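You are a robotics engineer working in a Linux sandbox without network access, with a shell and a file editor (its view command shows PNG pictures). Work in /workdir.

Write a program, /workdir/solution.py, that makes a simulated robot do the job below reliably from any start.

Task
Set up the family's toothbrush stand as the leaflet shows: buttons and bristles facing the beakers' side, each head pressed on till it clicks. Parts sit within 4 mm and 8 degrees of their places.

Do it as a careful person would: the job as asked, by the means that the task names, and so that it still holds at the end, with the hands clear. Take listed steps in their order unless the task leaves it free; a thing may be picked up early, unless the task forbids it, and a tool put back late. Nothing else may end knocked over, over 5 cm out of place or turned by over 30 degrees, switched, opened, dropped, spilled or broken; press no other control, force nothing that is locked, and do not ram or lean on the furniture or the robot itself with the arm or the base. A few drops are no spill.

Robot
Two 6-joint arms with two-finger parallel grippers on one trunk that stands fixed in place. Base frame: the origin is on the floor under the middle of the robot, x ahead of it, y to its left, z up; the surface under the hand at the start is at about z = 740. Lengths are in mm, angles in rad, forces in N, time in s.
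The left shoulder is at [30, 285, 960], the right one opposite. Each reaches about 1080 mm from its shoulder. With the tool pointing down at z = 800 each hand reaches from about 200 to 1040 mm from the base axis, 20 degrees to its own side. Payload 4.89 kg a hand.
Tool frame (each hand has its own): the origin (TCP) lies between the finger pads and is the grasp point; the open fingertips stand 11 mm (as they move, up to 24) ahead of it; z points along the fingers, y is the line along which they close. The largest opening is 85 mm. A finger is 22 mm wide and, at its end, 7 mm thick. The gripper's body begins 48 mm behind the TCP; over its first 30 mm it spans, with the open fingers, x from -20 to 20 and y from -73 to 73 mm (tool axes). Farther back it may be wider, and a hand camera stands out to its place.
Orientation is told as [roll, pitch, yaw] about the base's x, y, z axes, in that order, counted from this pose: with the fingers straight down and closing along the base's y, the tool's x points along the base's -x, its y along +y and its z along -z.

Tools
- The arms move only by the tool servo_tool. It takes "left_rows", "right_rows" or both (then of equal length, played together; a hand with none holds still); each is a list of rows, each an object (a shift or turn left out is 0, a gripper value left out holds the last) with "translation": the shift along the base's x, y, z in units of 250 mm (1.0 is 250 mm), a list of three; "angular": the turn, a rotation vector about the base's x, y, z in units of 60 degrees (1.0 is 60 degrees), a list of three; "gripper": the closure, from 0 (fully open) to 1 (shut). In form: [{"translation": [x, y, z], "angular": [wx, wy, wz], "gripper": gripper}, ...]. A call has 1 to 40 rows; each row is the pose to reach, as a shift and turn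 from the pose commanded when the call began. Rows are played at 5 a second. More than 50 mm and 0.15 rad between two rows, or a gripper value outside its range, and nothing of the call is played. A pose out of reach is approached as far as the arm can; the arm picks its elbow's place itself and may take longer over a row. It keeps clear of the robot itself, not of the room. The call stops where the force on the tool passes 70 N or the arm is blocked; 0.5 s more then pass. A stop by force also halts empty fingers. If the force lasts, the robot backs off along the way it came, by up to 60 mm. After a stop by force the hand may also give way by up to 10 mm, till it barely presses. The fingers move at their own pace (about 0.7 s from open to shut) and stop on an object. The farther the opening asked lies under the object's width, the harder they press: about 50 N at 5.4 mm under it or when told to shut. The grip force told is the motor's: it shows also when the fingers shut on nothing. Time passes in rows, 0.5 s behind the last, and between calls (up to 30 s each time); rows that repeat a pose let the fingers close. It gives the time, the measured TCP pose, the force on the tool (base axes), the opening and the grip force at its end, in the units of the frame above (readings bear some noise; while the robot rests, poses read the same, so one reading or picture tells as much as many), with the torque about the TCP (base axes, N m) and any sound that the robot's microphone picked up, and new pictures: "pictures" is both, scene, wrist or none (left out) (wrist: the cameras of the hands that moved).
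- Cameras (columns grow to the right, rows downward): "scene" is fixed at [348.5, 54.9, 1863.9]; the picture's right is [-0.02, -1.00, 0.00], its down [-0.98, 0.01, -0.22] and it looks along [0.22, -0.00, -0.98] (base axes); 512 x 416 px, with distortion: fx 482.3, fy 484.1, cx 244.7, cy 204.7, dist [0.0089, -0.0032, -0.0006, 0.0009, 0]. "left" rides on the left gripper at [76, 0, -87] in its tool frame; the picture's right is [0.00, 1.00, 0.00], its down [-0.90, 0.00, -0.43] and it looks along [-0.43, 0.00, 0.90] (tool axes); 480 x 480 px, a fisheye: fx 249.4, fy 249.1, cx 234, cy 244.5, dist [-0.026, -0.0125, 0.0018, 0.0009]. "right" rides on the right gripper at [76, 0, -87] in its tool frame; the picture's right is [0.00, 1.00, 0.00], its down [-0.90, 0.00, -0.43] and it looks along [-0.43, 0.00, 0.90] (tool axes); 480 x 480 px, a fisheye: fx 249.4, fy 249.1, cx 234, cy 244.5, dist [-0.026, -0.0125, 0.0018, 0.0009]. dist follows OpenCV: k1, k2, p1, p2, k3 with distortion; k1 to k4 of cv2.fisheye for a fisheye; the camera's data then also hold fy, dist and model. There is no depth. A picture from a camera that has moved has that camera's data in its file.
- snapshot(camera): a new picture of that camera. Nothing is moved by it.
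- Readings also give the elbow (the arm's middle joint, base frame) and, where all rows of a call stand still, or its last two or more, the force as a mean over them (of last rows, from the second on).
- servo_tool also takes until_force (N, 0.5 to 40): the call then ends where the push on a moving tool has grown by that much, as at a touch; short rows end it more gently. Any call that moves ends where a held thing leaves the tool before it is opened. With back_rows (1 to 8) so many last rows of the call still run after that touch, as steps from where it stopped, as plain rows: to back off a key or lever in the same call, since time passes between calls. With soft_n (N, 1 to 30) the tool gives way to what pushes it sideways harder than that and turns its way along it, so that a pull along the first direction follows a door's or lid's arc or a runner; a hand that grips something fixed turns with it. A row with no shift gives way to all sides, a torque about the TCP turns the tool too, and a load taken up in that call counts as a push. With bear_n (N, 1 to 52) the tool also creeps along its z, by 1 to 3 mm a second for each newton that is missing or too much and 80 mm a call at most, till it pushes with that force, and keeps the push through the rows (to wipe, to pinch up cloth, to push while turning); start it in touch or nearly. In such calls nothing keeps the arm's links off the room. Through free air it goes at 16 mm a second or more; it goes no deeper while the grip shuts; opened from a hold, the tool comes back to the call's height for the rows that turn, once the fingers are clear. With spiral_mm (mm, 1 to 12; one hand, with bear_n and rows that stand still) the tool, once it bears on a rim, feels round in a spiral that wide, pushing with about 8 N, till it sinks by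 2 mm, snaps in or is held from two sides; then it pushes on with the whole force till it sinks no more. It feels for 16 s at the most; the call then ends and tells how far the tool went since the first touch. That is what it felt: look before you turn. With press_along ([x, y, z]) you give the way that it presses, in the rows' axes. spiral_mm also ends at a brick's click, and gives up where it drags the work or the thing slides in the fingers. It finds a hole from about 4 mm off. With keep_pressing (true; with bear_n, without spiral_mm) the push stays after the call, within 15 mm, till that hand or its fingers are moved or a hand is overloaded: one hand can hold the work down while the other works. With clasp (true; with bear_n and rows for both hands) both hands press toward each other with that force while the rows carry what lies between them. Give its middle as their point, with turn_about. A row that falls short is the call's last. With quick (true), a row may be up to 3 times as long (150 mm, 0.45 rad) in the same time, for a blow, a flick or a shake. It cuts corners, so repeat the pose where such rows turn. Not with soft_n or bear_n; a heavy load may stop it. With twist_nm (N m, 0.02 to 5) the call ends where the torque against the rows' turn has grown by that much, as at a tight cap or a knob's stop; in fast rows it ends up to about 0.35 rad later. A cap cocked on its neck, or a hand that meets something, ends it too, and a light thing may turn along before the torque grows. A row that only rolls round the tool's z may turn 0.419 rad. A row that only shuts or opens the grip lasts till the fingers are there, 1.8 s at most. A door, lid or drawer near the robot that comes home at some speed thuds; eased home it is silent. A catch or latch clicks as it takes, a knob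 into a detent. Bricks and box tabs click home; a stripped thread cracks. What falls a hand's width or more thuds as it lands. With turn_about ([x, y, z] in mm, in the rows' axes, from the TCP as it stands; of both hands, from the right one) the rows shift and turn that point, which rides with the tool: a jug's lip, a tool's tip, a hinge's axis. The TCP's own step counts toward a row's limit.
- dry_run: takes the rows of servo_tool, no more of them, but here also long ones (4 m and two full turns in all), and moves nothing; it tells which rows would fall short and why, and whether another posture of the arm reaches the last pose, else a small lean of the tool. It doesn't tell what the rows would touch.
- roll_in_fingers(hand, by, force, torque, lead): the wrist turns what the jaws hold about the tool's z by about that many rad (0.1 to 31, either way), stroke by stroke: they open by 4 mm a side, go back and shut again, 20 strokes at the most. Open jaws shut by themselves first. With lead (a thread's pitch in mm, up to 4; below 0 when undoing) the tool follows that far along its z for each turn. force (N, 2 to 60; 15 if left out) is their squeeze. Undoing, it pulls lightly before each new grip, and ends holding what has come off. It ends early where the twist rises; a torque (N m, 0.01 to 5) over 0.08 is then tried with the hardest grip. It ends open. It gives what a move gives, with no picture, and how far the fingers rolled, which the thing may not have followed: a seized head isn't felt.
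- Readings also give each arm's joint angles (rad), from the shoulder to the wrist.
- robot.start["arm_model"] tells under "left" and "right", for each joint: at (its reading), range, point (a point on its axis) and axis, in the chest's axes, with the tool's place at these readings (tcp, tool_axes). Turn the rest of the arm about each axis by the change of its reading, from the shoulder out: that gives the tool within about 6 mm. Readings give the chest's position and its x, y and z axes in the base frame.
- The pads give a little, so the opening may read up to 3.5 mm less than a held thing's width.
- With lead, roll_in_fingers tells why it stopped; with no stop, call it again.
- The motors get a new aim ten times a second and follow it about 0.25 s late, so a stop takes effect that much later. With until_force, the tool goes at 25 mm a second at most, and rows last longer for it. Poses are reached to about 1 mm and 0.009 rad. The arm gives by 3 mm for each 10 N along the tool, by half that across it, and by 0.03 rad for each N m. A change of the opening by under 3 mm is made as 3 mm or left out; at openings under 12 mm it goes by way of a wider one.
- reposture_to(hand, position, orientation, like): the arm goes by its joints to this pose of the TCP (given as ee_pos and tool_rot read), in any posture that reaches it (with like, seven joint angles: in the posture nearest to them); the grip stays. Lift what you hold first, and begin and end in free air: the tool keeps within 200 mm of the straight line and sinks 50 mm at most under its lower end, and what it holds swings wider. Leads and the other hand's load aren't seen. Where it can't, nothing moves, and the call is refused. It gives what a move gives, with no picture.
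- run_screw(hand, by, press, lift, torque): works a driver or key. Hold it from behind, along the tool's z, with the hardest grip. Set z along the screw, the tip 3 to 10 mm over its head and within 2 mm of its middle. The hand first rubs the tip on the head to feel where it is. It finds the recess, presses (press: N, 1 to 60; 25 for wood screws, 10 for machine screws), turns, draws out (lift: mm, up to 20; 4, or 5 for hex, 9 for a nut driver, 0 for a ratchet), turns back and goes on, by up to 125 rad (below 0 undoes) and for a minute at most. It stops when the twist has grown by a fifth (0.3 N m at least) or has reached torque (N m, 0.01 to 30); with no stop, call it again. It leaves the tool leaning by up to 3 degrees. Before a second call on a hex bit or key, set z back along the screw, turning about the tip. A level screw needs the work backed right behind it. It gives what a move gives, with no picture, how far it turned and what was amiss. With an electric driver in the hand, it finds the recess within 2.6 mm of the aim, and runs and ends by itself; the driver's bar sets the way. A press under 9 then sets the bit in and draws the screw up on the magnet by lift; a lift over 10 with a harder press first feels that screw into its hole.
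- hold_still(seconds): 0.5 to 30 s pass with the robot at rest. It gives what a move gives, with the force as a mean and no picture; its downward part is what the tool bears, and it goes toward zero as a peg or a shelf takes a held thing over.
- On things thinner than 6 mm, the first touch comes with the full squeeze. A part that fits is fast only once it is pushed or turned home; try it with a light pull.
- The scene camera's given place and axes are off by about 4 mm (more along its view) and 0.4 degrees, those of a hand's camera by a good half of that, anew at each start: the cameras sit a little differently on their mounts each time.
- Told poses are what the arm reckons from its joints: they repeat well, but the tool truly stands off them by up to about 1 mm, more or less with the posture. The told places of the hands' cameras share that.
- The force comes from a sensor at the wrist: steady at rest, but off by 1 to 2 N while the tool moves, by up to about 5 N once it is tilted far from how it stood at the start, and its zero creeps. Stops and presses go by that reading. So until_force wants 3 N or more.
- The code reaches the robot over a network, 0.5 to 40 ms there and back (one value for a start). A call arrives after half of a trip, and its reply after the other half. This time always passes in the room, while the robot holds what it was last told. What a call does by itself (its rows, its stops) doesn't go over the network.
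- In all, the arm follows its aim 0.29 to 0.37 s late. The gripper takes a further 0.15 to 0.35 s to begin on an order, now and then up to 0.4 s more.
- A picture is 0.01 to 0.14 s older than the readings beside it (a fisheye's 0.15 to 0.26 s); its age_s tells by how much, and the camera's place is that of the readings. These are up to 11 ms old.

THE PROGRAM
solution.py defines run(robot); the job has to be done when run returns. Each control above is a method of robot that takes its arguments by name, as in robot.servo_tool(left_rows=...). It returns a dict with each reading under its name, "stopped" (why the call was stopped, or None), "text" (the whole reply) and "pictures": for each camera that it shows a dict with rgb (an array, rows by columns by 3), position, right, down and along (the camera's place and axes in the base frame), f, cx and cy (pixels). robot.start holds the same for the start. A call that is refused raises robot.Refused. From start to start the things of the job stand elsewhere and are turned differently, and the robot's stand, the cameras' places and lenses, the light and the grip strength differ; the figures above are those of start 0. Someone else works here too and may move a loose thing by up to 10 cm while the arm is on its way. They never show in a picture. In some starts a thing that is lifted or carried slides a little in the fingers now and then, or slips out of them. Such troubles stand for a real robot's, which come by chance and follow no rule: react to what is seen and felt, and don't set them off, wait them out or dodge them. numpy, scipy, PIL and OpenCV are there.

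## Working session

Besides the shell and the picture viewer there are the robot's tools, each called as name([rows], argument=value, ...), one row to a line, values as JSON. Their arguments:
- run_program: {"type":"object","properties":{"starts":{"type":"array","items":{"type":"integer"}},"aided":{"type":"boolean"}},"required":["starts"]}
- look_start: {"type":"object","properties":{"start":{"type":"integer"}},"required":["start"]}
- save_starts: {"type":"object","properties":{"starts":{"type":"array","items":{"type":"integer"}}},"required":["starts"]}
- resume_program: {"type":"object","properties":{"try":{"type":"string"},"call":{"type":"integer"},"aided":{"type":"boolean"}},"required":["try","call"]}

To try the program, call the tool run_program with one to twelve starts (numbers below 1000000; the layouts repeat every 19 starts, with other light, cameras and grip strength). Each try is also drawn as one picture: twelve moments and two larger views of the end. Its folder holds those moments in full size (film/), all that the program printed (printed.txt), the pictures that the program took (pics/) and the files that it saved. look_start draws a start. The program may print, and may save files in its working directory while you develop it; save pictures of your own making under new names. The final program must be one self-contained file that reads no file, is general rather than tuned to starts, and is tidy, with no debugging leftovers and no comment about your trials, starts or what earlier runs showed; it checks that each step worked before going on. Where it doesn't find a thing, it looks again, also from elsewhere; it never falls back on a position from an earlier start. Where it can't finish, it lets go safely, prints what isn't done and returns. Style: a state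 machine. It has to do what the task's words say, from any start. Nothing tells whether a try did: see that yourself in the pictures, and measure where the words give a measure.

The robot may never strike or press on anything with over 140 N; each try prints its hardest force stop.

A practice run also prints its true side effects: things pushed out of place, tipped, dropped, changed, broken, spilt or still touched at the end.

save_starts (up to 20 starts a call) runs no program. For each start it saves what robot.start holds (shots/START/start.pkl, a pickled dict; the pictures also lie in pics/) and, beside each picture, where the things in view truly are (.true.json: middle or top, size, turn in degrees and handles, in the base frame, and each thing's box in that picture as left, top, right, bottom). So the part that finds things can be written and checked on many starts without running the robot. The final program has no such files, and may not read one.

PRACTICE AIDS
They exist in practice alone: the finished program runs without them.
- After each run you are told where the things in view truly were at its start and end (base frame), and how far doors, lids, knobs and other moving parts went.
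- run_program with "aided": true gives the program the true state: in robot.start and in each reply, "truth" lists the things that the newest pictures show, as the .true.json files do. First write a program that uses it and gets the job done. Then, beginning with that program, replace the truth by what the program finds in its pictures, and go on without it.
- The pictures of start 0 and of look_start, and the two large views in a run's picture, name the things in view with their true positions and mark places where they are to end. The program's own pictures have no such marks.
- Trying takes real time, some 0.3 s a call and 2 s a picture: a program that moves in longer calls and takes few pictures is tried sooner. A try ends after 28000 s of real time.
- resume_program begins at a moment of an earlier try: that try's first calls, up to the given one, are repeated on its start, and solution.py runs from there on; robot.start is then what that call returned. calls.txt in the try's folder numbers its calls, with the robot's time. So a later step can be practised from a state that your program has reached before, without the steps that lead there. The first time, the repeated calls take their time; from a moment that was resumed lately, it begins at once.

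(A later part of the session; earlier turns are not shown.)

```bash
cd /workdir && cat src/planning.py src/motion.py
```

```text
# ---------------------------------------------------------------- reach and clearance

SHOULDER = np.array([60.0, 420.0, 960.0])
UPPER_ARM, FOREARM, WRIST_ASIDE, WRIST_AHEAD, WRIST_TO_TCP = 425.0, 392.0, 134.0, 100.0, 242.0
MAX_STRETCH, MAX_ROLL, MAX_HEIGHT = 804.0, 2.95, 1080.0


def tool_down(x, y, z, yaw=0.0):
    return pose(x, y, z, yaw) @ DOWN


class Posture:
    """How an arm stands for each of a stack of tool poses."""

    def __init__(self, side, tools):
        base = SHOULDER * [1, side, 1]
        along, back = tools[:, :3, 2], -tools[:, :3, 0]
        wrist = tools[:, :3, 3] - WRIST_TO_TCP * along
        span = wrist - base
        self.radius = norm(span[:, :2])
        self.pan = np.arctan2(span[:, 1], span[:, 0]) + side * np.arcsin(np.minimum(1, WRIST_ASIDE / self.radius))
        self.outward = np.c_[np.cos(self.pan), np.sin(self.pan), np.zeros(len(tools))]
        left = np.cross(UP, self.outward)
        ahead = unit(np.cross(along, left))
        middle = wrist - WRIST_AHEAD * ahead
        root = middle + side * WRIST_ASIDE * left
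        self.stretch = norm(root - base)
        self.roll = np.arctan2(-np.sum(np.cross(ahead, back) * along, 1), np.sum(ahead * back, 1))
        bend = (UPPER_ARM ** 2 + self.stretch ** 2 - FOREARM ** 2) / (2 * UPPER_ARM * self.stretch)
        rise = np.arcsin((root - base)[:, 2] / self.stretch) + np.arccos(np.clip(bend, -1, 1))
        elbow = base + UPPER_ARM * (np.cos(rise)[:, None] * self.outward + np.sin(rise)[:, None] * UP)
        self.centres = np.stack([middle, middle - 20 * ahead, (middle + root) / 2]
                                + list(np.linspace(root, elbow, 7)), 1)
        self.radii = np.array([50, 48, 48, 60, 48, 46, 46, 48, 55, 70.0])

    @property
    def reachable(self):
        return (self.stretch <= MAX_STRETCH) & (np.abs(self.roll) <= MAX_ROLL) & (self.radius > 230)


@functools.cache
def hand_balls(gap):
    """The hand with its camera as balls in the tool frame: x, y, z, radius."""
    balls = [(x, side * (gap / 2 + y), fingertip(gap), 0) for x in (-11, 11) for y in (0, 7.5) for side in (1, -1)]
    for a, b, thick, wide in hand_bars(gap):
        for y, z in np.linspace(a, b, int(norm(np.subtract(b, a)) / (1.6 * thick)) + 2):
            balls += [(x, y, z, thick) for x in np.linspace(thick - wide, wide - thick, 2 + int(wide > 2 * thick))]
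    balls += [(0, y, -98, 32) for y in (-12, 12)] + [(0, 0, z, 41) for z in (-125, -155, -185)]
    balls += [(0, 0, z, 50) for z in (-225, -260)] + [(48, 0, -104, 14), (62, 0, -100, 14)]
    balls += [(80 + x, y, -96 + z, 12) for x, y, z in itertools.product((-7, 7), repeat=3)]
    balls += [(-44, y, z, 15) for y in (-10, 10) for z in (-90, -106)]
    return np.array(balls, float)


def load_balls(thing, held):
    """A held thing as points in the tool frame."""
    rings = [np.linspace(a, b, 4)[:, ::4] for _, piece in thing.pieces for a, b in zip(piece, piece[1:])]
    points = apply(held, np.concatenate(rings).reshape(-1, 3))
    return np.c_[points, np.ones(len(points))]


def distance(tools, balls, blocks):
    return (block_distance(blocks, apply(tools, balls[:, :3])) - balls[:, 3]).min(-1)


def clearance(side, tools, balls, blocks):
    """For each tool pose, the room left between the arm with these balls and the blocks or the table."""
    arm = Posture(side, tools)
    over_table = (apply(tools, balls[:, :3])[..., 2] - balls[:, 3] - TABLE).min(-1)
    return np.min([distance(tools, balls, blocks), (block_distance(blocks, arm.centres) - arm.radii).min(-1),
                   (arm.centres[..., 2] - arm.radii - TABLE).min(-1), 12 * over_table], 0)


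def arm_blocks(side, tool):
    arm = Posture(side, tool[None])
    return ([block(r, r, -r, r, r, pose(*c)) for c, r in zip(arm.centres[0], arm.radii)]
            + [block(78, 76, -310, 25, 30, tool @ pose(x=20))])


# ---------------------------------------------------------------- paths

def coordinates(tool):
    """A tool pose as x, y, z, the turn about the upright, and the lean as a rotation vector."""
    upright = tool @ DOWN
    lean = unit(np.cross(UP, upright[:3, 2])) * tilt_of(upright)
    return np.r_[tool[:3, 3], yaw_of(upright), lean[:2]]


def through(corners):
    """Tool poses in small steps through these coordinates, and the leg that each lies on."""
    legs = []
    for a, b in zip(corners, corners[1:]):
        count = int(max(norm(b[:3] - a[:3]) / 7, norm(b[3:] - a[3:]) / 0.04)) + 1
        legs.append(np.linspace(a, b, count + 1)[1:])
    steps = np.vstack(legs)
    tools = np.tile(np.eye(4), (len(steps), 1, 1))
    turns = Rotation.from_rotvec(np.c_[steps[:, 4:], np.zeros(len(steps))]) * Rotation.from_rotvec(steps[:, 3:4] * UP)
    tools[:, :3, :3], tools[:, :3, 3] = turns.as_matrix() @ DOWN[:3, :3], steps[:, :3]
    return tools, np.repeat(np.arange(len(legs)), [len(leg) for leg in legs])


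def within_reach(side, tools, limit=MAX_STRETCH):
    """The poses, each drawn towards the shoulder as far as the arm needs."""
    tools = tools.copy()
    for _ in range(5):
        arm = Posture(side, tools)
        tools[:, :3, 3] -= arm.outward * np.maximum(arm.stretch - limit, 0)[:, None]
    return tools


def route(side, start, goal, balls, blocks, lowest=0.0):
    """A path up, across and down with the room left at each step; None where there is no free one."""
    ends = Posture(side, np.array([start, goal]))
    first, last = coordinates(start), coordinates(goal)
    winding = np.diff(ends.roll + ends.pan)[0]
    last[3] = first[3] + winding + wrap(last[3] - first[3] - winding)
    lowest = min(max(lowest, first[2], last[2]), MAX_HEIGHT)
    best = (5.0, None)
    for detour in (False, True):
        for height in np.linspace(lowest, MAX_HEIGHT, int((MAX_HEIGHT - lowest) / 30) + 2):
            up, over = first.copy(), last.copy()
            up[2] = over[2] = height
            nearer = [np.r_[min(c[0], 600), c[1:]] for c in (up, over)] if detour else []
            tools, legs = through([first, up, *nearer, over, last])
            tools = within_reach(side, tools, max(MAX_STRETCH, *ends.stretch) + 0.5)
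            arm = Posture(side, tools)
            if np.abs(np.unwrap(arm.roll)).max() > 3.08 or arm.radius.min() < 200:
                continue
            room = clearance(side, tools, balls, blocks)
            across = room[(legs > 0) & (legs < legs[-1])].min()
            if room.min() > min(3.0, room[0] - 1, room[-1] - 1) and across > best[0]:
                best = across, (tools, room)
                if across > 24:
                    return best[1]
    return best[1]


# ---------------------------------------------------------------- grips

@dataclass(frozen=True)
class Grip:
    turns: tuple        # of the tool about the part's axis, in degrees; at 90 the camera faces the front
    height: float       # of the spot on the part's axis that the pads close on
    depth: float        # how far the fingertips reach past that spot
    width: float
    squeeze: float      # how far under the width the fingers are sent
    cost: float = 0.0
    corner: float = 0.0  # a leaning hand takes the part this much nearer to the pads' lower corner

    @property
    def opening(self):
        return min(self.width + 15, FULL_GAP)

    @property
    def release(self):
        return self.width + 6

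    def grasp(self, yaw, tilt):
        """The tool's pose in the part's frame."""
        return (pose(z=self.height, yaw=yaw) @ turn(y=-tilt) @ DOWN
                @ pose(x=-self.corner * np.sign(tilt), z=self.depth - fingertip(self.width)))


ALL_ROUND = tuple(range(0, 360, 15))
ACROSS, LENGTHWISE = (90, 270), (0, 180)
TILTS = np.array([0, 10, -10, 20, -20, 30, -30, 40, -40, 50, -50, 60, -60, 90, -90]) * DEG
GRIPS = {
    HANDLE: [Grip((90,), 100, 7, 28, 6), Grip((270,), 100, 7, 28, 6, 0.5), Grip(LENGTHWISE, 108, 7, 23.5, 6, 8)],
    RING: [Grip(ALL_ROUND, 5.5, 3.5, 16.3, 3.8, corner=7.5)],
    HEAD: [Grip((90,), 62, 15, 14, 7), Grip((270,), 62, 15, 14, 7, 0.5), Grip(ALL_ROUND, 17, 9, 13.3, 6, 4)],
    COVER: [Grip(ACROSS, 18, 10, 21.2, 3.7), Grip(LENGTHWISE, 18, 10, 24, 3.7, 0.5)],
    HOOD: [Grip(LENGTHWISE, 64, 14, 40, 3.2), Grip(ACROSS, 64, 14, 74, 3.2, 2)],
    BEAKER: [Grip(ALL_ROUND, 76, 18, 53, 3.5)],
    TUBE: [Grip(LENGTHWISE, 92, 16, 21, 5.3), Grip(ACROSS, 92, 16, 44, 7, 2)],
}


@dataclass
class Plan:
    cost: float
    side: int
    thing: Thing
    grip: Grip
    grasp: np.ndarray   # the tool in the part's frame
    spin: float         # the part's turn about its axis at the goal, where that makes no difference

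    @property
    def key(self):
        return self.side, self.thing, self.grip, round(self.grasp[2, 0], 1)


def pose_cost(side, tools, lift, gap, blocks, touching):
    """How awkward each pose is to work at and to leave straight up; infinite where it can't be done."""
    raised = np.array([shifted(tools, UP * height) for height in (0, lift / 2, lift)])
    arms = [Posture(side, level) for level in raised[::2]]
    lean = np.arccos(np.clip(-tools[:, 2, 2], -1, 1))
    possible = arms[0].reachable & arms[1].reachable & (lean < 62 * DEG)
    cost = np.full(len(tools), np.inf)
    if possible.any():
        poses, balls = raised[:, possible].reshape(-1, 4, 4), hand_balls(gap)
        room = clearance(side, poses, balls, blocks).reshape(3, -1).min(0)
        fits = distance(poses, balls, touching).reshape(3, -1).min(0) > 0.3
        cost[possible] = np.where(fits & (room > 1.5), 6 * ramp(room, 14, 1.5) ** 2, np.inf)
    return (cost + lean / (20 * DEG) + (lean / (45 * DEG)) ** 4 + 0.7 * ramp(arms[1].stretch, 785, MAX_STRETCH)
            + ramp(np.abs(arms[0].roll), 2.6, MAX_ROLL))


def spins(shape):
    """The turns about a part's axis that leave it the same."""
    return np.arange(0, 360, 360 / shape.symmetry if shape.symmetry else 15) * DEG


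def grip_costs(side, thing, T, lift, opened, blocks, touching):
    """For each grip, a table of the costs of its turns (rows) and tilts (columns) on the thing at T."""
    tables = []
    for grip in GRIPS[thing.shape]:
        tools = np.array([T @ grip.grasp(yaw * DEG, tilt) for yaw in grip.turns for tilt in TILTS])
        cost = pose_cost(side, tools, lift, grip.opening if opened else grip.release, blocks, touching + thing.blocks(T))
        cost[np.abs(tools[:, 2, 1]) > 0.2] = np.inf
        tables.append(cost.reshape(len(grip.turns), -1) + 0.3 * (TILTS < 0))
    return tables


def pair_up(side, thing, picks, places, turned):
    """The plans that a pick and a place allow together; turned is the turn from the one to the other."""
    plans = []
    period = 360 / thing.shape.symmetry if thing.shape.symmetry else 15
    for grip, pick, place in zip(GRIPS[thing.shape], picks, places):
        spin = np.subtract.outer(grip.turns, grip.turns).T
        cost = np.where((spin % period == 0)[..., None], pick[:, None] + place[None], np.inf)
        cost += grip.cost + 0.15 * np.abs(wrap(turned + spin * DEG))[..., None]
        for t, tilt in enumerate(TILTS):
            for index in np.argsort(cost[..., t], axis=None)[:3]:
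                a, b = divmod(index, len(grip.turns))
                if np.isfinite(cost[a, b, t]):
                    plans.append(Plan(cost[a, b, t], side, thing, grip, grip.grasp(grip.turns[a] * DEG, tilt),
                                      spin[a, b] * DEG))
    return plans
# ---------------------------------------------------------------- the hands

class Trouble(Exception):
    """Something did not go as it should; the job looks at it afresh."""


class Hand:
    """One arm with its gripper and camera. It keeps the pose that it last commanded, as rows count from there."""

    def __init__(self, robot, name):
        self.robot, self.name = robot, name
        self.side = 1 if name == "left" else -1
        self.mount = CAMERA_MOUNT
        self.calibrated = False
        self.load = None            # the thing in the fingers
        self.held = None            # its pose in the tool frame
        self.heard = ""
        self._read(robot.start)
        self.aim = self.pose

    def _read(self, reply):
        self.pose = pose(*reply[self.name + "_ee_pos"])
        self.pose[:3, :3] = Rotation.from_euler("xyz", reply[self.name + "_tool_rot"]).as_matrix() @ DOWN[:3, :3]
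        self.gap = reply[self.name + "_finger_gap"]
        self.squeeze = reply[self.name + "_grip_force"]
        self.force = np.array(reply[self.name + "_contact_force"])
        self.heard += " ".join(line for line in reply.get("text", "").splitlines() if line.startswith("heard"))
        self.picture = reply.get("pictures", {}).get(self.name)

    def play(self, poses, gap=None, look=False, **options):
        """Plays the poses as rows. Returns why the arm stopped short, or None."""
        poses = list(poses) + [poses[-1]] * (2 if look else 1)
        while poses:
            batch, poses = poses[:40], poses[40:]
            rows = [{"translation": ((T[:3, 3] - self.aim[:3, 3]) / 250).tolist(),
                     "angular": (Rotation.from_matrix(T[:3, :3] @ self.aim[:3, :3].T).as_rotvec() / (60 * DEG)).tolist()}
                    for T in batch]
            if gap is not None:
                rows[0]["gripper"] = float(np.clip(1 - gap / FULL_GAP, 0, 1))
            pictures = "wrist" if look and not poses else "none"
            reply = self.robot.servo_tool(**{self.name + "_rows": rows}, pictures=pictures, **options)
            self._read(reply)
            self.aim = self.pose if reply["stopped"] else batch[-1]
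            if reply["stopped"]:
                log("stopped", reply["stopped"], self.pose[:3, 3], self.force)  # dbg
                return reply["stopped"]
        return None

    def line(self, goal, step):
        """Poses from the commanded one straight to the goal, at most step mm apart."""
        shift = goal[:3, 3] - self.aim[:3, 3]
        spin = Rotation.from_matrix(goal[:3, :3] @ self.aim[:3, :3].T).as_rotvec()
        count = int(max(norm(shift) / step, norm(spin) / min(0.14, 0.012 * step))) + 1
        return [pose(*self.aim[:3, 3] + shift * k) @ turn(*spin * k) @ pose(*-self.aim[:3, 3]) @ self.aim
                for k in np.linspace(0, 1, count + 1)[1:]]

    def move(self, goal, step=12.0, **options):
        self._run(self.line(goal, step), **options)

    def touch(self, goal, force, step):
        """Goes straight towards the goal till something pushes back; tells whether it did."""
        return self.play(self.line(goal, step), until_force=force) is not None

    def follow(self, tools, room, **options):
        """Follows a path, the more slowly the less room there is."""
        pace = np.clip(8 + minimum_filter1d(room, 9), 12, 46)
        rows = [self.aim]
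        for T, following, step in zip(tools, tools[1:], pace):
            spin = Rotation.from_matrix(following[:3, :3] @ rows[-1][:3, :3].T).magnitude()
            if norm(following[:3, 3] - rows[-1][:3, 3]) > step or spin > 0.14:
                rows.append(T)
        self._run(rows[1:] + [tools[-1]], **options)

    def _run(self, poses, **options):
        stopped = self.play(poses, **options)
        if stopped:
            raise Trouble(f"the {self.name} arm stopped: {stopped}")

    def set_gap(self, gap, look=False):
        self._run([self.aim], gap=gap, look=look)

    def view(self):
        picture = self.picture or self.robot.snapshot(camera=self.name)["pictures"][self.name]
        self.picture = None
        return View(picture, self)

    @property
    def balls(self):
        own = hand_balls(round(self.gap))
        return own if self.load is None else np.vstack([own, load_balls(self.load, self.held)])
```

```bash
cd /workdir && cat src/job.py
```

```text
# ---------------------------------------------------------------- the leaflet's steps

@dataclass(eq=False)
class Step:
    name: str
    shape: Shape
    colour: str
    onto: object            # the stand, the step whose part carries this one, or None for the table
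    seat: np.ndarray        # the part's pose on that
    entry: float            # how high over its seat the part first meets it
    push: float = 0.0       # the firm push that takes it home, where it needs one
    clicks: bool = False
    over: float = 0.0       # how high over its seat it passes what it is to cover
    thing: Thing = None     # the part, once the step is done

    @property
    def base(self):
        return self.onto.thing if isinstance(self.onto, Step) else self.onto

    @property
    def goal(self):
        return self.seat if self.base is None else self.base.pose @ self.seat

    @property
    def hover(self):
        return max(self.entry, self.over) + 6


def set_down(thing, T):
    return Step(f"setting the {thing.name} down", thing.shape, thing.colour, None, T, 0.0)


def leaflet_steps(stand):
    handles = [Step(f"{colour} handle", HANDLE, colour, stand, pose(x, y, HOLE_FLOOR), STAND_TOP - HOLE_FLOOR)
               for colour, (x, y) in SOCKETS.items()]
    rings = [Step(f"{h.colour} ring", RING, h.colour, h, pose(z=HANDLE_SHOULDER), HANDLE_LENGTH - HANDLE_SHOULDER)
             for h in handles]
    home = HANDLE_SHOULDER + RING_HEIGHT
    heads = [Step(f"head on the {h.name}", HEAD, None, h, pose(z=home), HANDLE_LENGTH - home, 58, True) for h in handles]
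    covers = [Step(f"cover on the {h.onto.name}", COVER, None, h, pose(0, -5.3, HEAD_LENGTH + 3 - COVER_HEIGHT),
                   COVER_HEIGHT - 3) for h in heads]
    spares = [Step(f"spare head {k}", HEAD, None, stand, pose(x, y, PEG_FOOT), PEG_TOP - PEG_FOOT, 18)
              for k, (x, y) in enumerate(PEGS, 1)]
    hood = Step("hood", HOOD, None, stand, pose(*RECESS, RECESS_FLOOR), STAND_TOP - RECESS_FLOOR,
                over=PEG_FOOT + HEAD_LENGTH - RECESS_FLOOR)
    beakers = [Step(f"{colour} beaker", BEAKER, colour, stand, pose(x, y, HOLE_FLOOR), STAND_TOP - HOLE_FLOOR)
               for colour, (x, y) in BEAKER_HOLES.items()]
    tube = Step("tube", TUBE, None, stand, pose(*TUBE_HOLE, HOLE_FLOOR), STAND_TOP - HOLE_FLOOR)
    return handles + rings + heads + covers + spares + [hood] + beakers + [tube]


# ---------------------------------------------------------------- what stands where

TRAVEL_HEIGHT = 1010.0
PARK = {1: tool_down(330, 450, MAX_HEIGHT), -1: tool_down(330, -340, MAX_HEIGHT)}


def free_lift(thing, T, tool):
    """How far the open hand has to rise till its fingertips are over the thing."""
    top = max(apply(frame, [0, 0, z * size[2]])[2] for frame, size in thing.blocks(T) for z in (-1, 1))
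    return max(top, apply(T, thing.shape.corners)[:, 2].max()) + 10 - apply(tool, [[-11, 0, 24], [11, 0, 24]])[:, 2].min()


class Scene:
    """The things of the job as the cameras last showed them, and the ways of moving them."""

    def __init__(self):
        self.room = None
        self.failed = collections.Counter()
        self.stand, self.rack = Thing("stand", STAND), Thing("rack", RACK)
        self.steps = leaflet_steps(self.stand)
        order = (HEAD, HANDLE, BEAKER, TUBE, HOOD, COVER, RING)
        names = dict(zip(order, ("head", "handle", "beaker", "tube", "hood", "cover", "ring")))
        self.parts = [Thing(f"{step.colour or ''} {names[step.shape]}".strip(), step.shape, step.colour)
                      for step in sorted(self.steps, key=lambda step: order.index(step.shape))]

    @property
    def known(self):
        return [thing for thing in [self.stand, self.rack] + self.parts if thing.found]

    @property
    def open_steps(self):
        return [step for step in self.steps if step.thing is None]

    def blocks(self, *left_out):
        fixed = self.room.blocks if self.room else []
        return fixed + [b for thing in self.known if thing not in left_out for b in thing.blocks()]

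    def obstacles(self, side, other_tool, *left_out):
        return self.blocks(*left_out) + (self.room.walls if self.room else []) + arm_blocks(-side, other_tool)

    def is_gone(self, thing, views):
        """Whether the views show the thing's place well, and no such thing there."""
        (score,), (amount,) = support(thing, [thing.pose], views, self.blocks(thing))
        return amount > 0.6 and score < 0.12

    def forget(self, thing):
        thing.put(None)
        for step in self.steps:
            if step.thing is thing:
                step.thing = None

    def find_stand(self, views):
        self.room = self.room or Room(views)
        self._find_base(self.stand, views)

    def _find_base(self, thing, views):
        if thing.found:
            result = fit(thing, thing.pose, views, self.blocks(thing), reach=4)
            if result.share > 0.4:
                return thing.put(result.pose)
        earlier = thing.pose if thing.found else None
        thing.put(None)
        self._search(thing, views, [np.eye(4)])
        if thing.found and thing is self.rack and earlier is not None and thing.pose[:3, 0] @ earlier[:3, 0] < 0:
            thing.put(thing.pose @ pose(yaw=np.pi))

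    def _search(self, thing, views, rests):
        blocks = self.blocks(thing)
        best = search(thing, views, blocks, lambda spots: self.room.on_table(spots) & (block_distance(blocks, spots) > 3), rests)
        if best:
            thing.put(best[0].pose)

    def _search_rack(self, head, views):
        blocks = self.blocks(self.rack)
        for x in RACK_PEGS:
            T = self.rack.pose @ pose(x, 0, RACK_TOP)
            if block_distance(blocks, apply(T, [[0, 0, 15]]))[0] > 0:
                result = fit(head, face_forward(head, T, views, blocks), views, blocks, (1.5, 1.5, 1e-3, 1e-5, 1e-5, 0.1), 3)
                if support(head, [result.pose], views, blocks)[0][0] > 0.22:
                    return head.put(result.pose, self.rack)

    def update(self, views, carried=None):
        """Checks each thing against the views, and looks for those that are not where they were."""
        first = not self.room.leaflet.found
        self._find_base(self.stand, views)
        if first and self.stand.found:
            self.room.find_leaflet(views, self.stand.blocks())
        self._find_base(self.rack, views)
        if not self.stand.found:
            return
        for part in self.parts:
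            if part.found and self.is_gone(part, views):
                log("gone", part.name)  # dbg
                self.forget(part)
            elif part.found and part.base is None:
                result = fit(part, part.pose, views, self.blocks(part), reach=4)
                part.put(result.pose if result.share > 0.35 else None)
        missing = [part for part in self.parts if not part.found and part is not carried]
        for part in missing:
            if part.shape is HEAD and self.rack.found:
                self._search_rack(part, views)
            if not part.found:
                self._search(part, views, [np.eye(4)] + ([] if first else part.shape.rests))
            if not first:  # dbg
                log("sought", part.name, part.found and part.pose[:3].round(2).tolist())  # dbg
        if first:
            self.room.find_clutter(views, self.blocks())

    def candidates(self, step):
        used = [s.thing for s in self.steps]
        return [p for p in self.parts if p.found and p.shape is step.shape and p.colour == step.colour and p not in used]

    def _costs(self, side, thing, T, base, opened, lift):
        """The grips' costs for the thing at T on that base."""
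        touching = [t for t in self.known if t is not thing and base is not None
                    and (t is base or t is base.base or t.base is base) and t.shape in (HANDLE, RING, HEAD)
                    and base.shape not in (STAND, RACK)]
        grip = GRIPS[thing.shape][0]
        lift = max(lift, free_lift(thing, T, T @ grip.grasp(0, 0)) if T[2, 2] > 0.9 else 40)
        return grip_costs(side, thing, T, lift, opened and base is not self.stand,
                          self.obstacles(side, PARK[-side], thing, *touching), [b for t in touching for b in t.blocks()])

    def _has_routes(self, step, plan):
        """Whether there is a free way to the part, from there to its goal, and away again."""
        side, thing, grip = plan.side, plan.thing, plan.grip
        seated = step.goal @ pose(yaw=plan.spin)
        pick, place = thing.pose @ plan.grasp, seated @ plan.grasp
        others = self.obstacles(side, PARK[-side], thing)
        loaded = np.vstack([hand_balls(round(grip.width)), load_balls(thing, inverse(plan.grasp))])
        for T, tool, gap in ((thing.pose, pick, grip.opening), (seated, place, grip.release)):
            clear = shifted(tool, UP * free_lift(thing, T, tool))
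            if not route(side, PARK[side], clear, hand_balls(round(gap)), others + thing.blocks(T), TRAVEL_HEIGHT):
                return False
        return bool(route(side, shifted(pick, UP * self.lift_off(thing)), shifted(place, UP * step.hover), loaded, others))

    def lift_off(self, thing):
        """How far a thing has to rise to be free of what it stands in."""
        if thing.base in (None, self.rack):
            return 30.0
        return max(step.hover for step in self.steps if step.shape is thing.shape) + 4

    def _first_workable(self, step, plans):
        ranked = sorted(plans, key=lambda plan: plan.cost + 2 * self.failed[plan.key])
        return next((plan for plan in ranked[:30] if self._has_routes(step, plan)), None)

    def plan(self, step):
        """The best way of doing the step with one grip, or None."""
        plans = []
        for side in (1, -1):
            places = None
            for thing in self.candidates(step):
                places = places or self._costs(side, thing, step.goal, step.base, False, step.hover)
                picks = self._costs(side, thing, thing.pose, thing.base, True, self.lift_off(thing))
                plans += pair_up(side, thing, picks, places, yaw_of(step.goal) - yaw_of(thing.pose))
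        return self._first_workable(step, plans)

    def free_spots(self, thing, count):
        """Spots on the table with room round them, within easy reach of both hands."""
        spots = CELLS[::5, ::5].reshape(-1, 3)
        spots = spots[self.room.on_table(spots, 70)]
        room = block_distance(self.blocks(thing), spots + UP * 10)
        merit = np.minimum(room, 90) - 0.15 * norm(spots - [620, 0, TABLE])
        chosen = []
        for spot in spots[np.argsort(-np.where(room > 45, merit, -np.inf))[:np.sum(room > 45)]]:
            if len(chosen) < count and all(norm(spot - other) > 120 for other in chosen):
                chosen.append(spot)
        return chosen

    def relay(self, step):
        """A step that first sets the part down where it is handier: (cost of both moves, that step, its plan)."""
        sides = (1, -1)
        options = []
        for thing in self.candidates(step)[:2]:
            picks = {side: self._costs(side, thing, thing.pose, thing.base, True, self.lift_off(thing)) for side in sides}
            places = {side: self._costs(side, thing, step.goal, step.base, False, step.hover) for side in sides}
            for rests in ([np.eye(4)], thing.shape.rests):
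                yaws = np.arange(0, 360, 45) * DEG if thing.shape.symmetry or rests is thing.shape.rests else [0]
                for spot, yaw, rest in itertools.product(self.free_spots(thing, 2), yaws, rests):
                    T = pose(*spot, yaw) @ rest
                    between = {side: self._costs(side, thing, T, None, True, 30) for side in sides}
                    first, second = ([plan for side in sides for plan in pair_up(side, thing, a[side], b[side], 0.0)]
                                     for a, b in ((picks, between), (between, places)))
                    if first and second:
                        options.append((min(p.cost for p in first) + min(p.cost for p in second), set_down(thing, T), first))
                if options:
                    break
        for cost, stop, plans in sorted(options, key=lambda option: option[0])[:5]:
            plan = self._first_workable(stop, plans)
            if plan:
                return cost, stop, plan
        return np.inf, None, None

    def choose(self, step):
        """The next move towards doing the step: (step, plan), directly or by way of the table."""
        plan = self.plan(step)
        if plan is None or plan.cost > 8:
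            cost, stop, first = self.relay(step)
            if cost + 2 < (plan.cost if plan else np.inf):
                return stop, first
        return step, plan

    def best_spin(self, side, step, thing, held, gap):
        """For a thing in the hand: the turn at the step's goal that suits the arm best, or None."""
        turns = spins(thing.shape)
        tools = np.array([step.goal @ pose(yaw=spin) @ inverse(held) for spin in turns])
        stack = [t for t in self.known if step.base not in (None, self.stand) and norm((t.pose - step.goal)[:2, 3]) < 12]
        cost = pose_cost(side, tools, step.hover, gap, self.obstacles(side, PARK[-side], *stack), [])
        return turns[cost.argmin()] if np.isfinite(cost.min()) else None
```

```bash
cd /workdir && cat base.py t2.py && cat p1.py w1.py w2.py w4.py w7.py tr.py mont.py && ls runs runs/009_start0 | head -80
```

```text
import numpy as np, cv2, pickle, json
from scipy.spatial.transform import Rotation as Rot
DOWN=np.diag([-1.,1,-1])
CAM_AT=np.array([76.,0,-87])
def rpy(r): return Rot.from_euler('xyz',r).as_matrix()@DOWN
def Rz(a): return Rot.from_euler('z',a).as_matrix()
def Ry(a): return Rot.from_euler('y',a).as_matrix()
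def Rx(a): return Rot.from_euler('x',a).as_matrix()
class Cam:
    def __init__(s,p):
        s.p=np.array(p['position'],float)
        M=np.array([p['right'],p['down'],p['along']],float)
        u,_,v=np.linalg.svd(M); s.R=u@v
        s.fx,s.fy,s.cx,s.cy=p['f'],p.get('fy',p['f']),p['cx'],p['cy']
        s.d=np.array(p.get('dist',[0]*5),float); s.fish=p.get('model')=='fisheye'
        s.rgb=p.get('rgb')
        s.K=np.array([[s.fx,0,s.cx],[0,s.fy,s.cy],[0,0,1]])
    def proj(s,P):
        q=(np.asarray(P,float)-s.p)@s.R.T
        x,y,z=q[...,0],q[...,1],q[...,2]
        if s.fish:
            r=np.hypot(x,y)+1e-9; t=np.arctan2(r,z); t2=t*t
            k=t*(1+t2*(s.d[0]+t2*(s.d[1]+t2*(s.d[2]+t2*s.d[3]))))/r
            return np.stack([s.fx*x*k+s.cx,s.fy*y*k+s.cy],-1)
        x=x/z;y=y/z;r2=x*x+y*y;k1,k2,p1,p2,k3=s.d
        k=1+r2*(k1+r2*(k2+r2*k3))
        return np.stack([s.fx*(x*k+2*p1*x*y+p2*(r2+2*x*x))+s.cx,s.fy*(y*k+p1*(r2+2*y*y)+2*p2*x*y)+s.cy],-1)
    def ray(s,uv):
        uv=np.asarray(uv,float)
        x=(uv[...,0]-s.cx)/s.fx;y=(uv[...,1]-s.cy)/s.fy
        if s.fish:
            td=np.hypot(x,y)+1e-9;t=td.copy()
            for _ in range(8):
                t2=t*t;t=td/(1+t2*(s.d[0]+t2*(s.d[1]+t2*(s.d[2]+t2*s.d[3]))))
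            q=np.stack([x/td*np.sin(t),y/td*np.sin(t),np.cos(t)],-1)
        else:
            u=cv2.undistortPoints(uv.reshape(-1,1,2),s.K,s.d).reshape(uv.shape)
            q=np.concatenate([u,np.ones(u.shape[:-1]+(1,))],-1);q/=np.linalg.norm(q,axis=-1,keepdims=True)
        return q@s.R
    def at_z(s,uv,z):
        d=s.ray(uv);return s.p+d*((z-s.p[2])/d[...,2])[...,None]
def load(f):
    p=json.load(open(f+'.json'));p['rgb']=cv2.imread(f+'.png')[...,::-1].copy();return Cam(p)
class Arm:
    def __init__(s,robot,hand):
        s.r=robot;s.h=hand;s.take(robot.start)
    def take(s,o):
        s.o=o;s.p=np.array(o[s.h+'_ee_pos']);s.R=rpy(o[s.h+'_tool_rot']);s.gap=o[s.h+'_finger_gap'];s.F=np.array(o[s.h+'_contact_force']);s.T=np.array(o[s.h+'_torque'])
        return o
    def go(s,p=None,R=None,g=None,step=40,hold=1,**kw):
        p=s.p if p is None else np.array(p,float);R=s.R if R is None else R
        d=p-s.p;w=Rot.from_matrix(R@s.R.T).as_rotvec()
        n=int(max(1,np.ceil(np.linalg.norm(d)/step),np.ceil(np.linalg.norm(w)/.13)))
        rows=[dict(translation=list(d*min(1,(k+1)/n)/250),angular=list(w*min(1,(k+1)/n)/(np.pi/3))) for k in range(n+hold)]
        if g is not None:
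            for r in rows:r['gripper']=g
        o=s.take(s.r.servo_tool(**{s.h+'_rows':rows},**kw))
        if o['stopped'] and 'as much as was asked' not in o['stopped']: print('stopped',o['stopped'])
        return o
    def snap(s):
        return Cam(s.r.snapshot(camera=s.h)['pictures'][s.h])
def run(robot):
    np.set_printoptions(precision=1,suppress=True,linewidth=200)
    L=Arm(robot,'left');Q=Arm(robot,'right')
    key=int(round(robot.start['left_ee_pos'][0]*10))
    tool=lambda d:Rz(np.radians(d))@DOWN
    things={}
    def note(o):
        for t in o.get('truth',[]): things[t['name']]=t
    note(robot.start)
    def both(pl,pr,yl=0,yr=0,pic='wrist'):
        D=[(np.array(p,float)-A.p,Rot.from_matrix(tool(y)@A.R.T).as_rotvec()) for A,p,y in ((L,pl,yl),(Q,pr,yr))]
        n=int(max(max(1,np.ceil(np.linalg.norm(d)/48),np.ceil(np.linalg.norm(w)/.145)) for d,w in D))
        rows=[[dict(translation=list(d*min(1,(k+1)/n)/250),angular=list(w*min(1,(k+1)/n)/(np.pi/3))) for k in range(n+2)] for d,w in D]
        o=robot.servo_tool(left_rows=rows[0],right_rows=rows[1],pictures=pic);L.take(o);Q.take(o);note(o)
        if o['stopped']:print(o['stopped'])
    H=1110
    both([*L.p[:2],H],[*Q.p[:2],H],pic='none')
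    both([590,440,H],[590,-110,H]);both([790,440,H],[790,-110,H]);both([790,150,H],[790,-380,H]);both([590,150,H],[590,-380,H])
    st=things['toothbrush stand'];c=np.array([min(st['centre'][0],740),st['centre'][1],1030])
    both(c,[450,-400,H],-90,pic='none');L.snap();L.go(R=tool(-10),hold=0);L.go(R=tool(70),hold=2,step=48,pictures='wrist');Q.take(L.o)
    both([450,400,H],[450,-400,H],pic='none');both([450,400,H],c,0,-60,pic='none');Q.snap();Q.go(R=tool(20),hold=0);Q.go(R=tool(100),hold=2,pictures='wrist');L.take(Q.o)
    both([450,400,H],[520,-380,H],pic='none')
    S=np.array([612.29,58.17,0]);sy=np.radians(129.41)
    W=lambda x,y,z:S+Rz(sy)@[x,y,z]
    def say(t,A=L):
        o=A.o;extra=[l[:250] for l in o['text'].split('\n') if not l.startswith(('left','right','chest','t:','pic','stopped in'))]
        print(t,Rz(-sy)@(A.p-S),'F',Rz(-sy)@A.F,'gap',A.gap,o[A.h+'_grip_force'],extra or '','STOP' if o['stopped'] else '',[k for k in o if 'sound' in k] or '')
    def tru(n):
        o=robot.snapshot(camera='scene')
        print([(t['name'][-9:],(Rz(-sy)@(t['centre']-S)).round(1).tolist(),t['yaw'],t['tilt'],t['foot_top_z']) for t in o['truth'] if any(k in t['name'] for k in n) and np.linalg.norm((t['centre']-S)[:2])<160])
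    def pick(p,yaw,op,g=0,hi=1060,A=L):
        A.go([A.p[0],A.p[1],hi],hold=0);A.go([p[0],p[1],hi],tool(yaw),g=1-op/85,hold=1)
        A.go(p,hold=2);A.go(g=1-g/85,hold=5);say('grip',A)
        A.go([p[0],p[1],hi],hold=0)
    def lower(z,f=8,t='lower',A=L):
        A.go([A.p[0],A.p[1],z],until_force=f,step=5,hold=0);say(t,A)
    def release(op,hi=1060,A=L):
        A.go(g=1-op/85,hold=4);A.go(A.p+[0,0,50],hold=2);A.snap();A.go([A.p[0],A.p[1],hi])
    def offs(x,y,z0,z1,yaw,tests):
        for dx,dy,a in tests:
            L.go(W(x+dx,y+dy,z0),tool(yaw+a),hold=2);lower(z1,4,f'off {dx} {dy} {a}');L.go([L.p[0],L.p[1],z0])
        L.go(W(x,y,z0),tool(yaw),hold=2)
    tubes={6133:(0,5),6274:(0,18),6053:(90,5),5515:(90,18),5514:(0,28)}
    if key in tubes:
        a,f=tubes[key];t=things['red toothpaste tube'];yaw=(t['yaw']+a+90)%180-90
        p=np.r_[t['centre'][:2],840]
        Q.go([p[0],p[1],1000],tool(yaw),g=1-(64 if a else 44)/85,hold=2);Q.go(p+[0,0,60],hold=2,pictures='wrist');Q.go(p,hold=2)
        g=52.5 if a else 25
        while g>8:
            Q.go(g=1-g/85,hold=3);print('ask',g,Q.gap,Q.o['right_grip_force'],Q.F)
            if Q.o['right_grip_force']>f:break
            g-=3.1
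        Q.snap();Q.go(p+[0,0,80],hold=2,pictures='wrist');say('lift',Q);Q.go(p+[0,0,10]);lower(835,4,A=Q);release(64 if a else 44,A=Q)
    if key!=6150:return
    Y=-140.59
    pick([751,493,858],-9,50)
    L.go(W(-105,38,1060),tool(Y));L.go(W(-105,38,895),hold=2);lower(850,5);release(36)
    pick([734,-137,765],-60,36,hi=1000)
    L.go(W(-105,38,1000),tool(-20));L.go(W(-105,38,936),hold=2);lower(890,5);release(30,hi=1000)
    pick([672+3*.96,-148-3*.28,806],-16,30,hi=1020)
    L.go(W(-105,38,1020),tool(Y));L.go(W(-105,38,966),hold=2);L.go(W(-105,38,946),step=4,hold=2);say('on')
    for k in range(14):
        L.take(robot.servo_tool(left_rows=[dict(translation=[0,0,-2/250])]*2));say('press')
        if L.F[2]>48 or 'click' in L.o['text']:break
    print(L.o['text'][-600:])
    L.take(robot.servo_tool(left_rows=[dict(translation=[0,0,max(0,L.F[2])*.3/250])]*2));say('back')
    L.take(robot.servo_tool(left_rows=[dict(translation=[0,0,2/250])]*2));say('pull')
    L.take(robot.servo_tool(left_rows=[dict(translation=[0,0,-2/250])]*2));say('back')
    release(30);tru(['pink','head'])
    pick([695,267,770],13,45)
    L.go(W(-105,34.5,1060),tool(Y))
    offs(-105,33.4,992,975,Y,[(0,0,0),(0,-1.5,0),(0,1.5,0),(1.5,0,0),(-2.5,0,0),(0,-3,0),(0,3,0),(0,0,8)])
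    lower(950,5)
    if L.p[2]>975:
        L.go(W(-105,33.4,975),until_force=15,step=3,hold=0);say('harder');lower(950,15)
    L.snap();release(40);tru(['pink','head'])
    pick([659+3*.96,-192-3*.28,806],-16,30,hi=1040)
    L.go(W(70,-25,1040),tool(Y));L.go(W(70,-25,840),hold=2)
    L.go(W(70,-25,815),step=4,hold=2);say('on')
    for k in range(6):
        L.take(robot.servo_tool(left_rows=[dict(translation=[0,0,-2/250])]*2));say('press')
        if L.F[2]>25:break
    L.take(robot.servo_tool(left_rows=[dict(translation=[0,0,max(0,L.F[2])*.3/250])]*2));say('back')
    release(30);tru(['head'])
    pick([499,-159,812],-126,65,g=37)
    L.go(W(88,-30,1060),tool(-50.59));L.go(W(88,-30,915),hold=2);L.go(W(88,-30,852),hold=2)
    offs(88,-30,850,832,-50.59,[(0,0,0),(1.5,0,0),(0,1.5,0),(-2.5,0,0),(0,-2.5,0),(0,0,3)])
    lower(820,5);release(60);tru(['hood','head'])
from dev import *
W=pickle.load(open('worlds.pkl','rb'))
class R0: pass
def scene(s):
    sc=Scene();w=W[s];r=R0();r.table,r.walls,r.blocks=w['table'],w['walls'],w['blocks'];r.on_table=lambda p,m=5:Room.on_table(r,p,m);sc.room=r
    key={'toothbrush':HANDLE,'rinsing':BEAKER,'tube':TUBE,'hood':HOOD,'cover':COVER,'marker':RING,'head':HEAD}
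    for n,c,T in w['things']:
        if n=='stand': sc.stand.put(T)
        elif n=='rack': sc.rack.put(T)
        else:
            p=[p for p in sc.parts if not p.found and p.shape is key[n.split()[-1]] and p.colour==c][0];p.put(T,sc.rack if n=='head' else None)
    return sc
def desc(p):
    G=p.grasp;t=np.degrees(np.arctan2(-(G[2,0]),-G[2,2]))
    return f"{'L' if p.side>0 else 'R'}{GRIPS[p.thing.shape].index(p.grip)}{'%+.0f'%t if abs(t)>1 else ''}({p.cost:.1f})"
if __name__=='__main__':
  for s in map(int,sys.argv[1:]):
    sc=scene(s);o=[];t0=time.time()
    for st in sc.steps:
        txt=''
        for k in range(3):
            st2,p=sc.choose(st)
            if p is None: txt+=' NONE!!';th=sc.candidates(st)[0];th.put(st.goal,st.base);st.thing=th;break
            txt+=desc(p);p.thing.put(st2.goal@pose(yaw=p.spin),st2.base)
            if st2 is st: st.thing=p.thing;break
            txt+='>>'
        o.append(st.thing.name.split()[-1][:2]+':'+txt)
    print(s,' '.join(o),round(time.time()-t0,1),flush=True)
from dev import *
def survey(s,L,R):
    d=sdir(s)
    fs=[f for f in sorted(glob.glob(d+'/pics/00[0-7]_*.png')) if 'scene' not in f]
    fs=[f for f in fs if int(os.path.basename(f)[:3])<=6]
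    return [view(f,L if 'left' in f else R) for f in fs]
if __name__=='__main__':
  for s in range(19):
    L,R=FakeHand(),FakeHand()
    t0=time.time()
    V=survey(s,L,R)
    t1=time.time()
    allowed=lambda p:(p[...,0]>350)&(p[...,0]<1100)&(np.abs(p[...,1])<700)
    st=Thing('stand',STAND)
    r=search(st,V,[],allowed)
    tt=[t for t in truth(s) if 'stand' in t['name']][0]
    if r is None: print(s,len(V),'none');continue
    f,m=r
    print(s,len(V),f.pose[:2,3]-tt['centre'][:2],round(np.degrees(wrap(yaw_of(f.pose)-np.radians(tt['yaw']))),2),round(f.share,2),f.count,round(m,2),round(t1-t0,1),round(time.time()-t1,1))
from w1 import *
allowed=lambda p:(p[...,0]>350)&(p[...,0]<1100)&(np.abs(p[...,1])<700)
def setup(s,verbose=False):
    L,R=FakeHand(),FakeHand()
    V=survey(s,L,R)
    st=Thing('stand',STAND)
    st.put(search(st,V,[],allowed)[0].pose)
    d=sdir(s);res=[]
    C=[]
    for h,n in ((L,'left'),(R,'right')):
        fs=[f for f in sorted(glob.glob(d+f'/pics/0*_{n}.png')) if 6<int(os.path.basename(f)[:3])][:2]
        cv=[view(f,h) for f in fs];C+=cv
        f=calibrate(h,st,cv+[v for v in V if v.hand is h],[]);res.append(f)
        e=inverse(CAMERA_MOUNT)@h.mount
        if verbose:print(s,n,f.pose[:2,3],round(np.degrees(yaw_of(f.pose)),2),round(f.share,2),f.count,e[:3,3],np.degrees(Rotation.from_matrix(e[:3,:3]).as_rotvec()))
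    st.put(res[0].pose)
    return L,R,V,C,st
if __name__=='__main__':
  for s in range(19):
    t0=time.time();setup(s,True)
    tt=[t for t in truth(s) if 'stand' in t['name']][0];print('   truth',tt['centre'],tt['yaw'],round(time.time()-t0,1))
from w1 import *
CAL=pickle.load(open('cal.pkl','rb'))
def load(s,cal=True):
    L,R=FakeHand(),FakeHand()
    if cal: L.mount,R.mount=CAL[s][:2]
    V=survey(s,L,R)
    st=Thing('stand',STAND);st.put(CAL[s][2])
    return L,R,V,st
def ortho(v,img,step=4):
    X,Y=np.meshgrid(np.arange(1400,250,-step),np.arange(900,-900,-step),indexing='ij')
    P=np.stack([X,Y,np.full(X.shape,TABLE)],-1).astype(float)
    px=v.project(P);return v.sample(img,px),v.sample(v.open,px)>.99
if __name__=='__main__':
    ims=[]
    for s in (0,2,4,7,13,15):
        L,R,V,st=load(s)
        a=[ortho(v,v.map('table')) for v in V]
        n=sum(o for _,o in a);k=sum(m*o for m,o in a)
        mx=np.max([m*o for m,o in a],0)
        im=np.dstack([k/(n+1e-3),mx,(n>0)*mx*0+(n==0)*.5]);ims.append((im*255).astype(np.uint8))
    mont(ims,3,'v/a.png',1.3)
from w4 import *
def make():
    return ([Thing('rack',RACK)]+[Thing(c+' toothbrush',HANDLE,c) for c in SOCKETS]+[Thing(c+' rinsing',BEAKER,c) for c in BEAKER_HOLES]+[Thing('tube',TUBE),Thing('hood',HOOD)]
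      +[Thing('cover',COVER) for _ in range(3)]+[Thing(c+' marker',RING,c) for c in SOCKETS])
def findall(s,verbose=True):
    L,R,V,st=load(s)
    room=Room(V);room.find_leaflet(V,st.blocks())
    known=[st];out=[];TT=truth(s);t0=time.time()
    for t in make():
        blocks=room.blocks+[b for k in known for b in k.blocks()]
        r=search(t,V,blocks,lambda p:room.on_table(p)&(block_distance(blocks,p)>3))
        if r is None: out.append(t.name+' NONE');continue
        f,m=r;t.put(f.pose);known.append(t)
        c=[x for x in TT if t.name in x['name']]
        if c:
            x=min(c,key=lambda x:norm(np.array(x['centre'][:2])-f.pose[:2,3]))
            e=norm(np.array(x['centre'][:2])-f.pose[:2,3]);a=np.degrees(wrap(yaw_of(f.pose)-np.radians(x["yaw"]),2*np.pi/t.shape.symmetry)) if t.shape.symmetry else 0
            out.append(f"{t.name[:1]}{t.name.split()[-1][:2]} {e:.0f}/{a:.0f} {f.share:.2f} {3*(m-f.closeness):.2f}"+(' !!' if e>4 or abs(a)>8 else ''))
        else: out.append(f"{t.name[:4]} ? {f.share:.2f} {3*(m-f.closeness):.2f}")
    room.find_clutter(V,room.blocks+[b for k in known for b in k.blocks()])
    if verbose:print(s,' | '.join(o for o in out if verbose>1 or '!!' in o or 'NONE' in o),round(time.time()-t0,1),[(apply(inverse(room.table),T[:3,3])[:2].round(),z[:2].round()) for T,z in room.clutter])
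    return L,R,V,room,known
if __name__=='__main__':
    for s in map(int,sys.argv[1:]): findall(s)
import json,pickle,numpy as np
def truth(s):
    T={}
    for c in ('scene','left','right'):
        for t in json.load(open(f'shots/{s}/pics/000_{c}.true.json'))['things']:
            T[(t['name'],tuple(t['centre']))]=t
    return sorted(T.values(),key=lambda t:t['name'])
if __name__=='__main__':
  for s in range(19):
    st=pickle.load(open(f'shots/{s}/start.pkl','rb'))
    print('==',s,st['left_ee_pos'],st['left_tool_rot'],st['right_ee_pos'],st['right_tool_rot'],st['pictures']['scene']['position'],st['chest position'])
    print('; '.join(f"{t['name'].replace('toothbrush ','').replace('marker ','').replace('rinsing ','').replace('toothpaste ','')} {int(t['centre'][0])},{int(t['centre'][1])},{int(t['foot_top_z'][0])}@{int(t['yaw'])}" for t in truth(s)))
import sys,cv2,numpy as np
def mont(ims,cols,out,s=1):
    h=max(i.shape[0] for i in ims);w=max(i.shape[1] for i in ims)
    rows=(len(ims)+cols-1)//cols
    M=np.zeros((rows*h,cols*w,3),np.uint8)
    for k,i in enumerate(ims):
        if i.ndim==2: i=cv2.cvtColor(i,cv2.COLOR_GRAY2BGR)
        M[k//cols*h:k//cols*h+i.shape[0],k%cols*w:k%cols*w+i.shape[1]]=i
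    if s!=1: M=cv2.resize(M,None,fx=s,fy=s,interpolation=cv2.INTER_CUBIC)
    cv2.imwrite(out,M)
if __name__=='__main__':
    mont([cv2.imread(f) for f in sys.argv[4:]],int(sys.argv[2]),sys.argv[1],float(sys.argv[3]))
runs:
002_start3
003_start0
004_start0
005_start0
006_start0
007_start0
008_start0
009_start0
010_start0
010_start1
010_start10
010_start11
010_start2
010_start3
010_start4
010_start5
010_start6
010_start7
010_start8
010_start9
011_start12
011_start13
011_start14
011_start15
011_start16
011_start17
011_start18

runs/009_start0:
calls.txt
film
film.png
pics
printed.txt
solution.py
```

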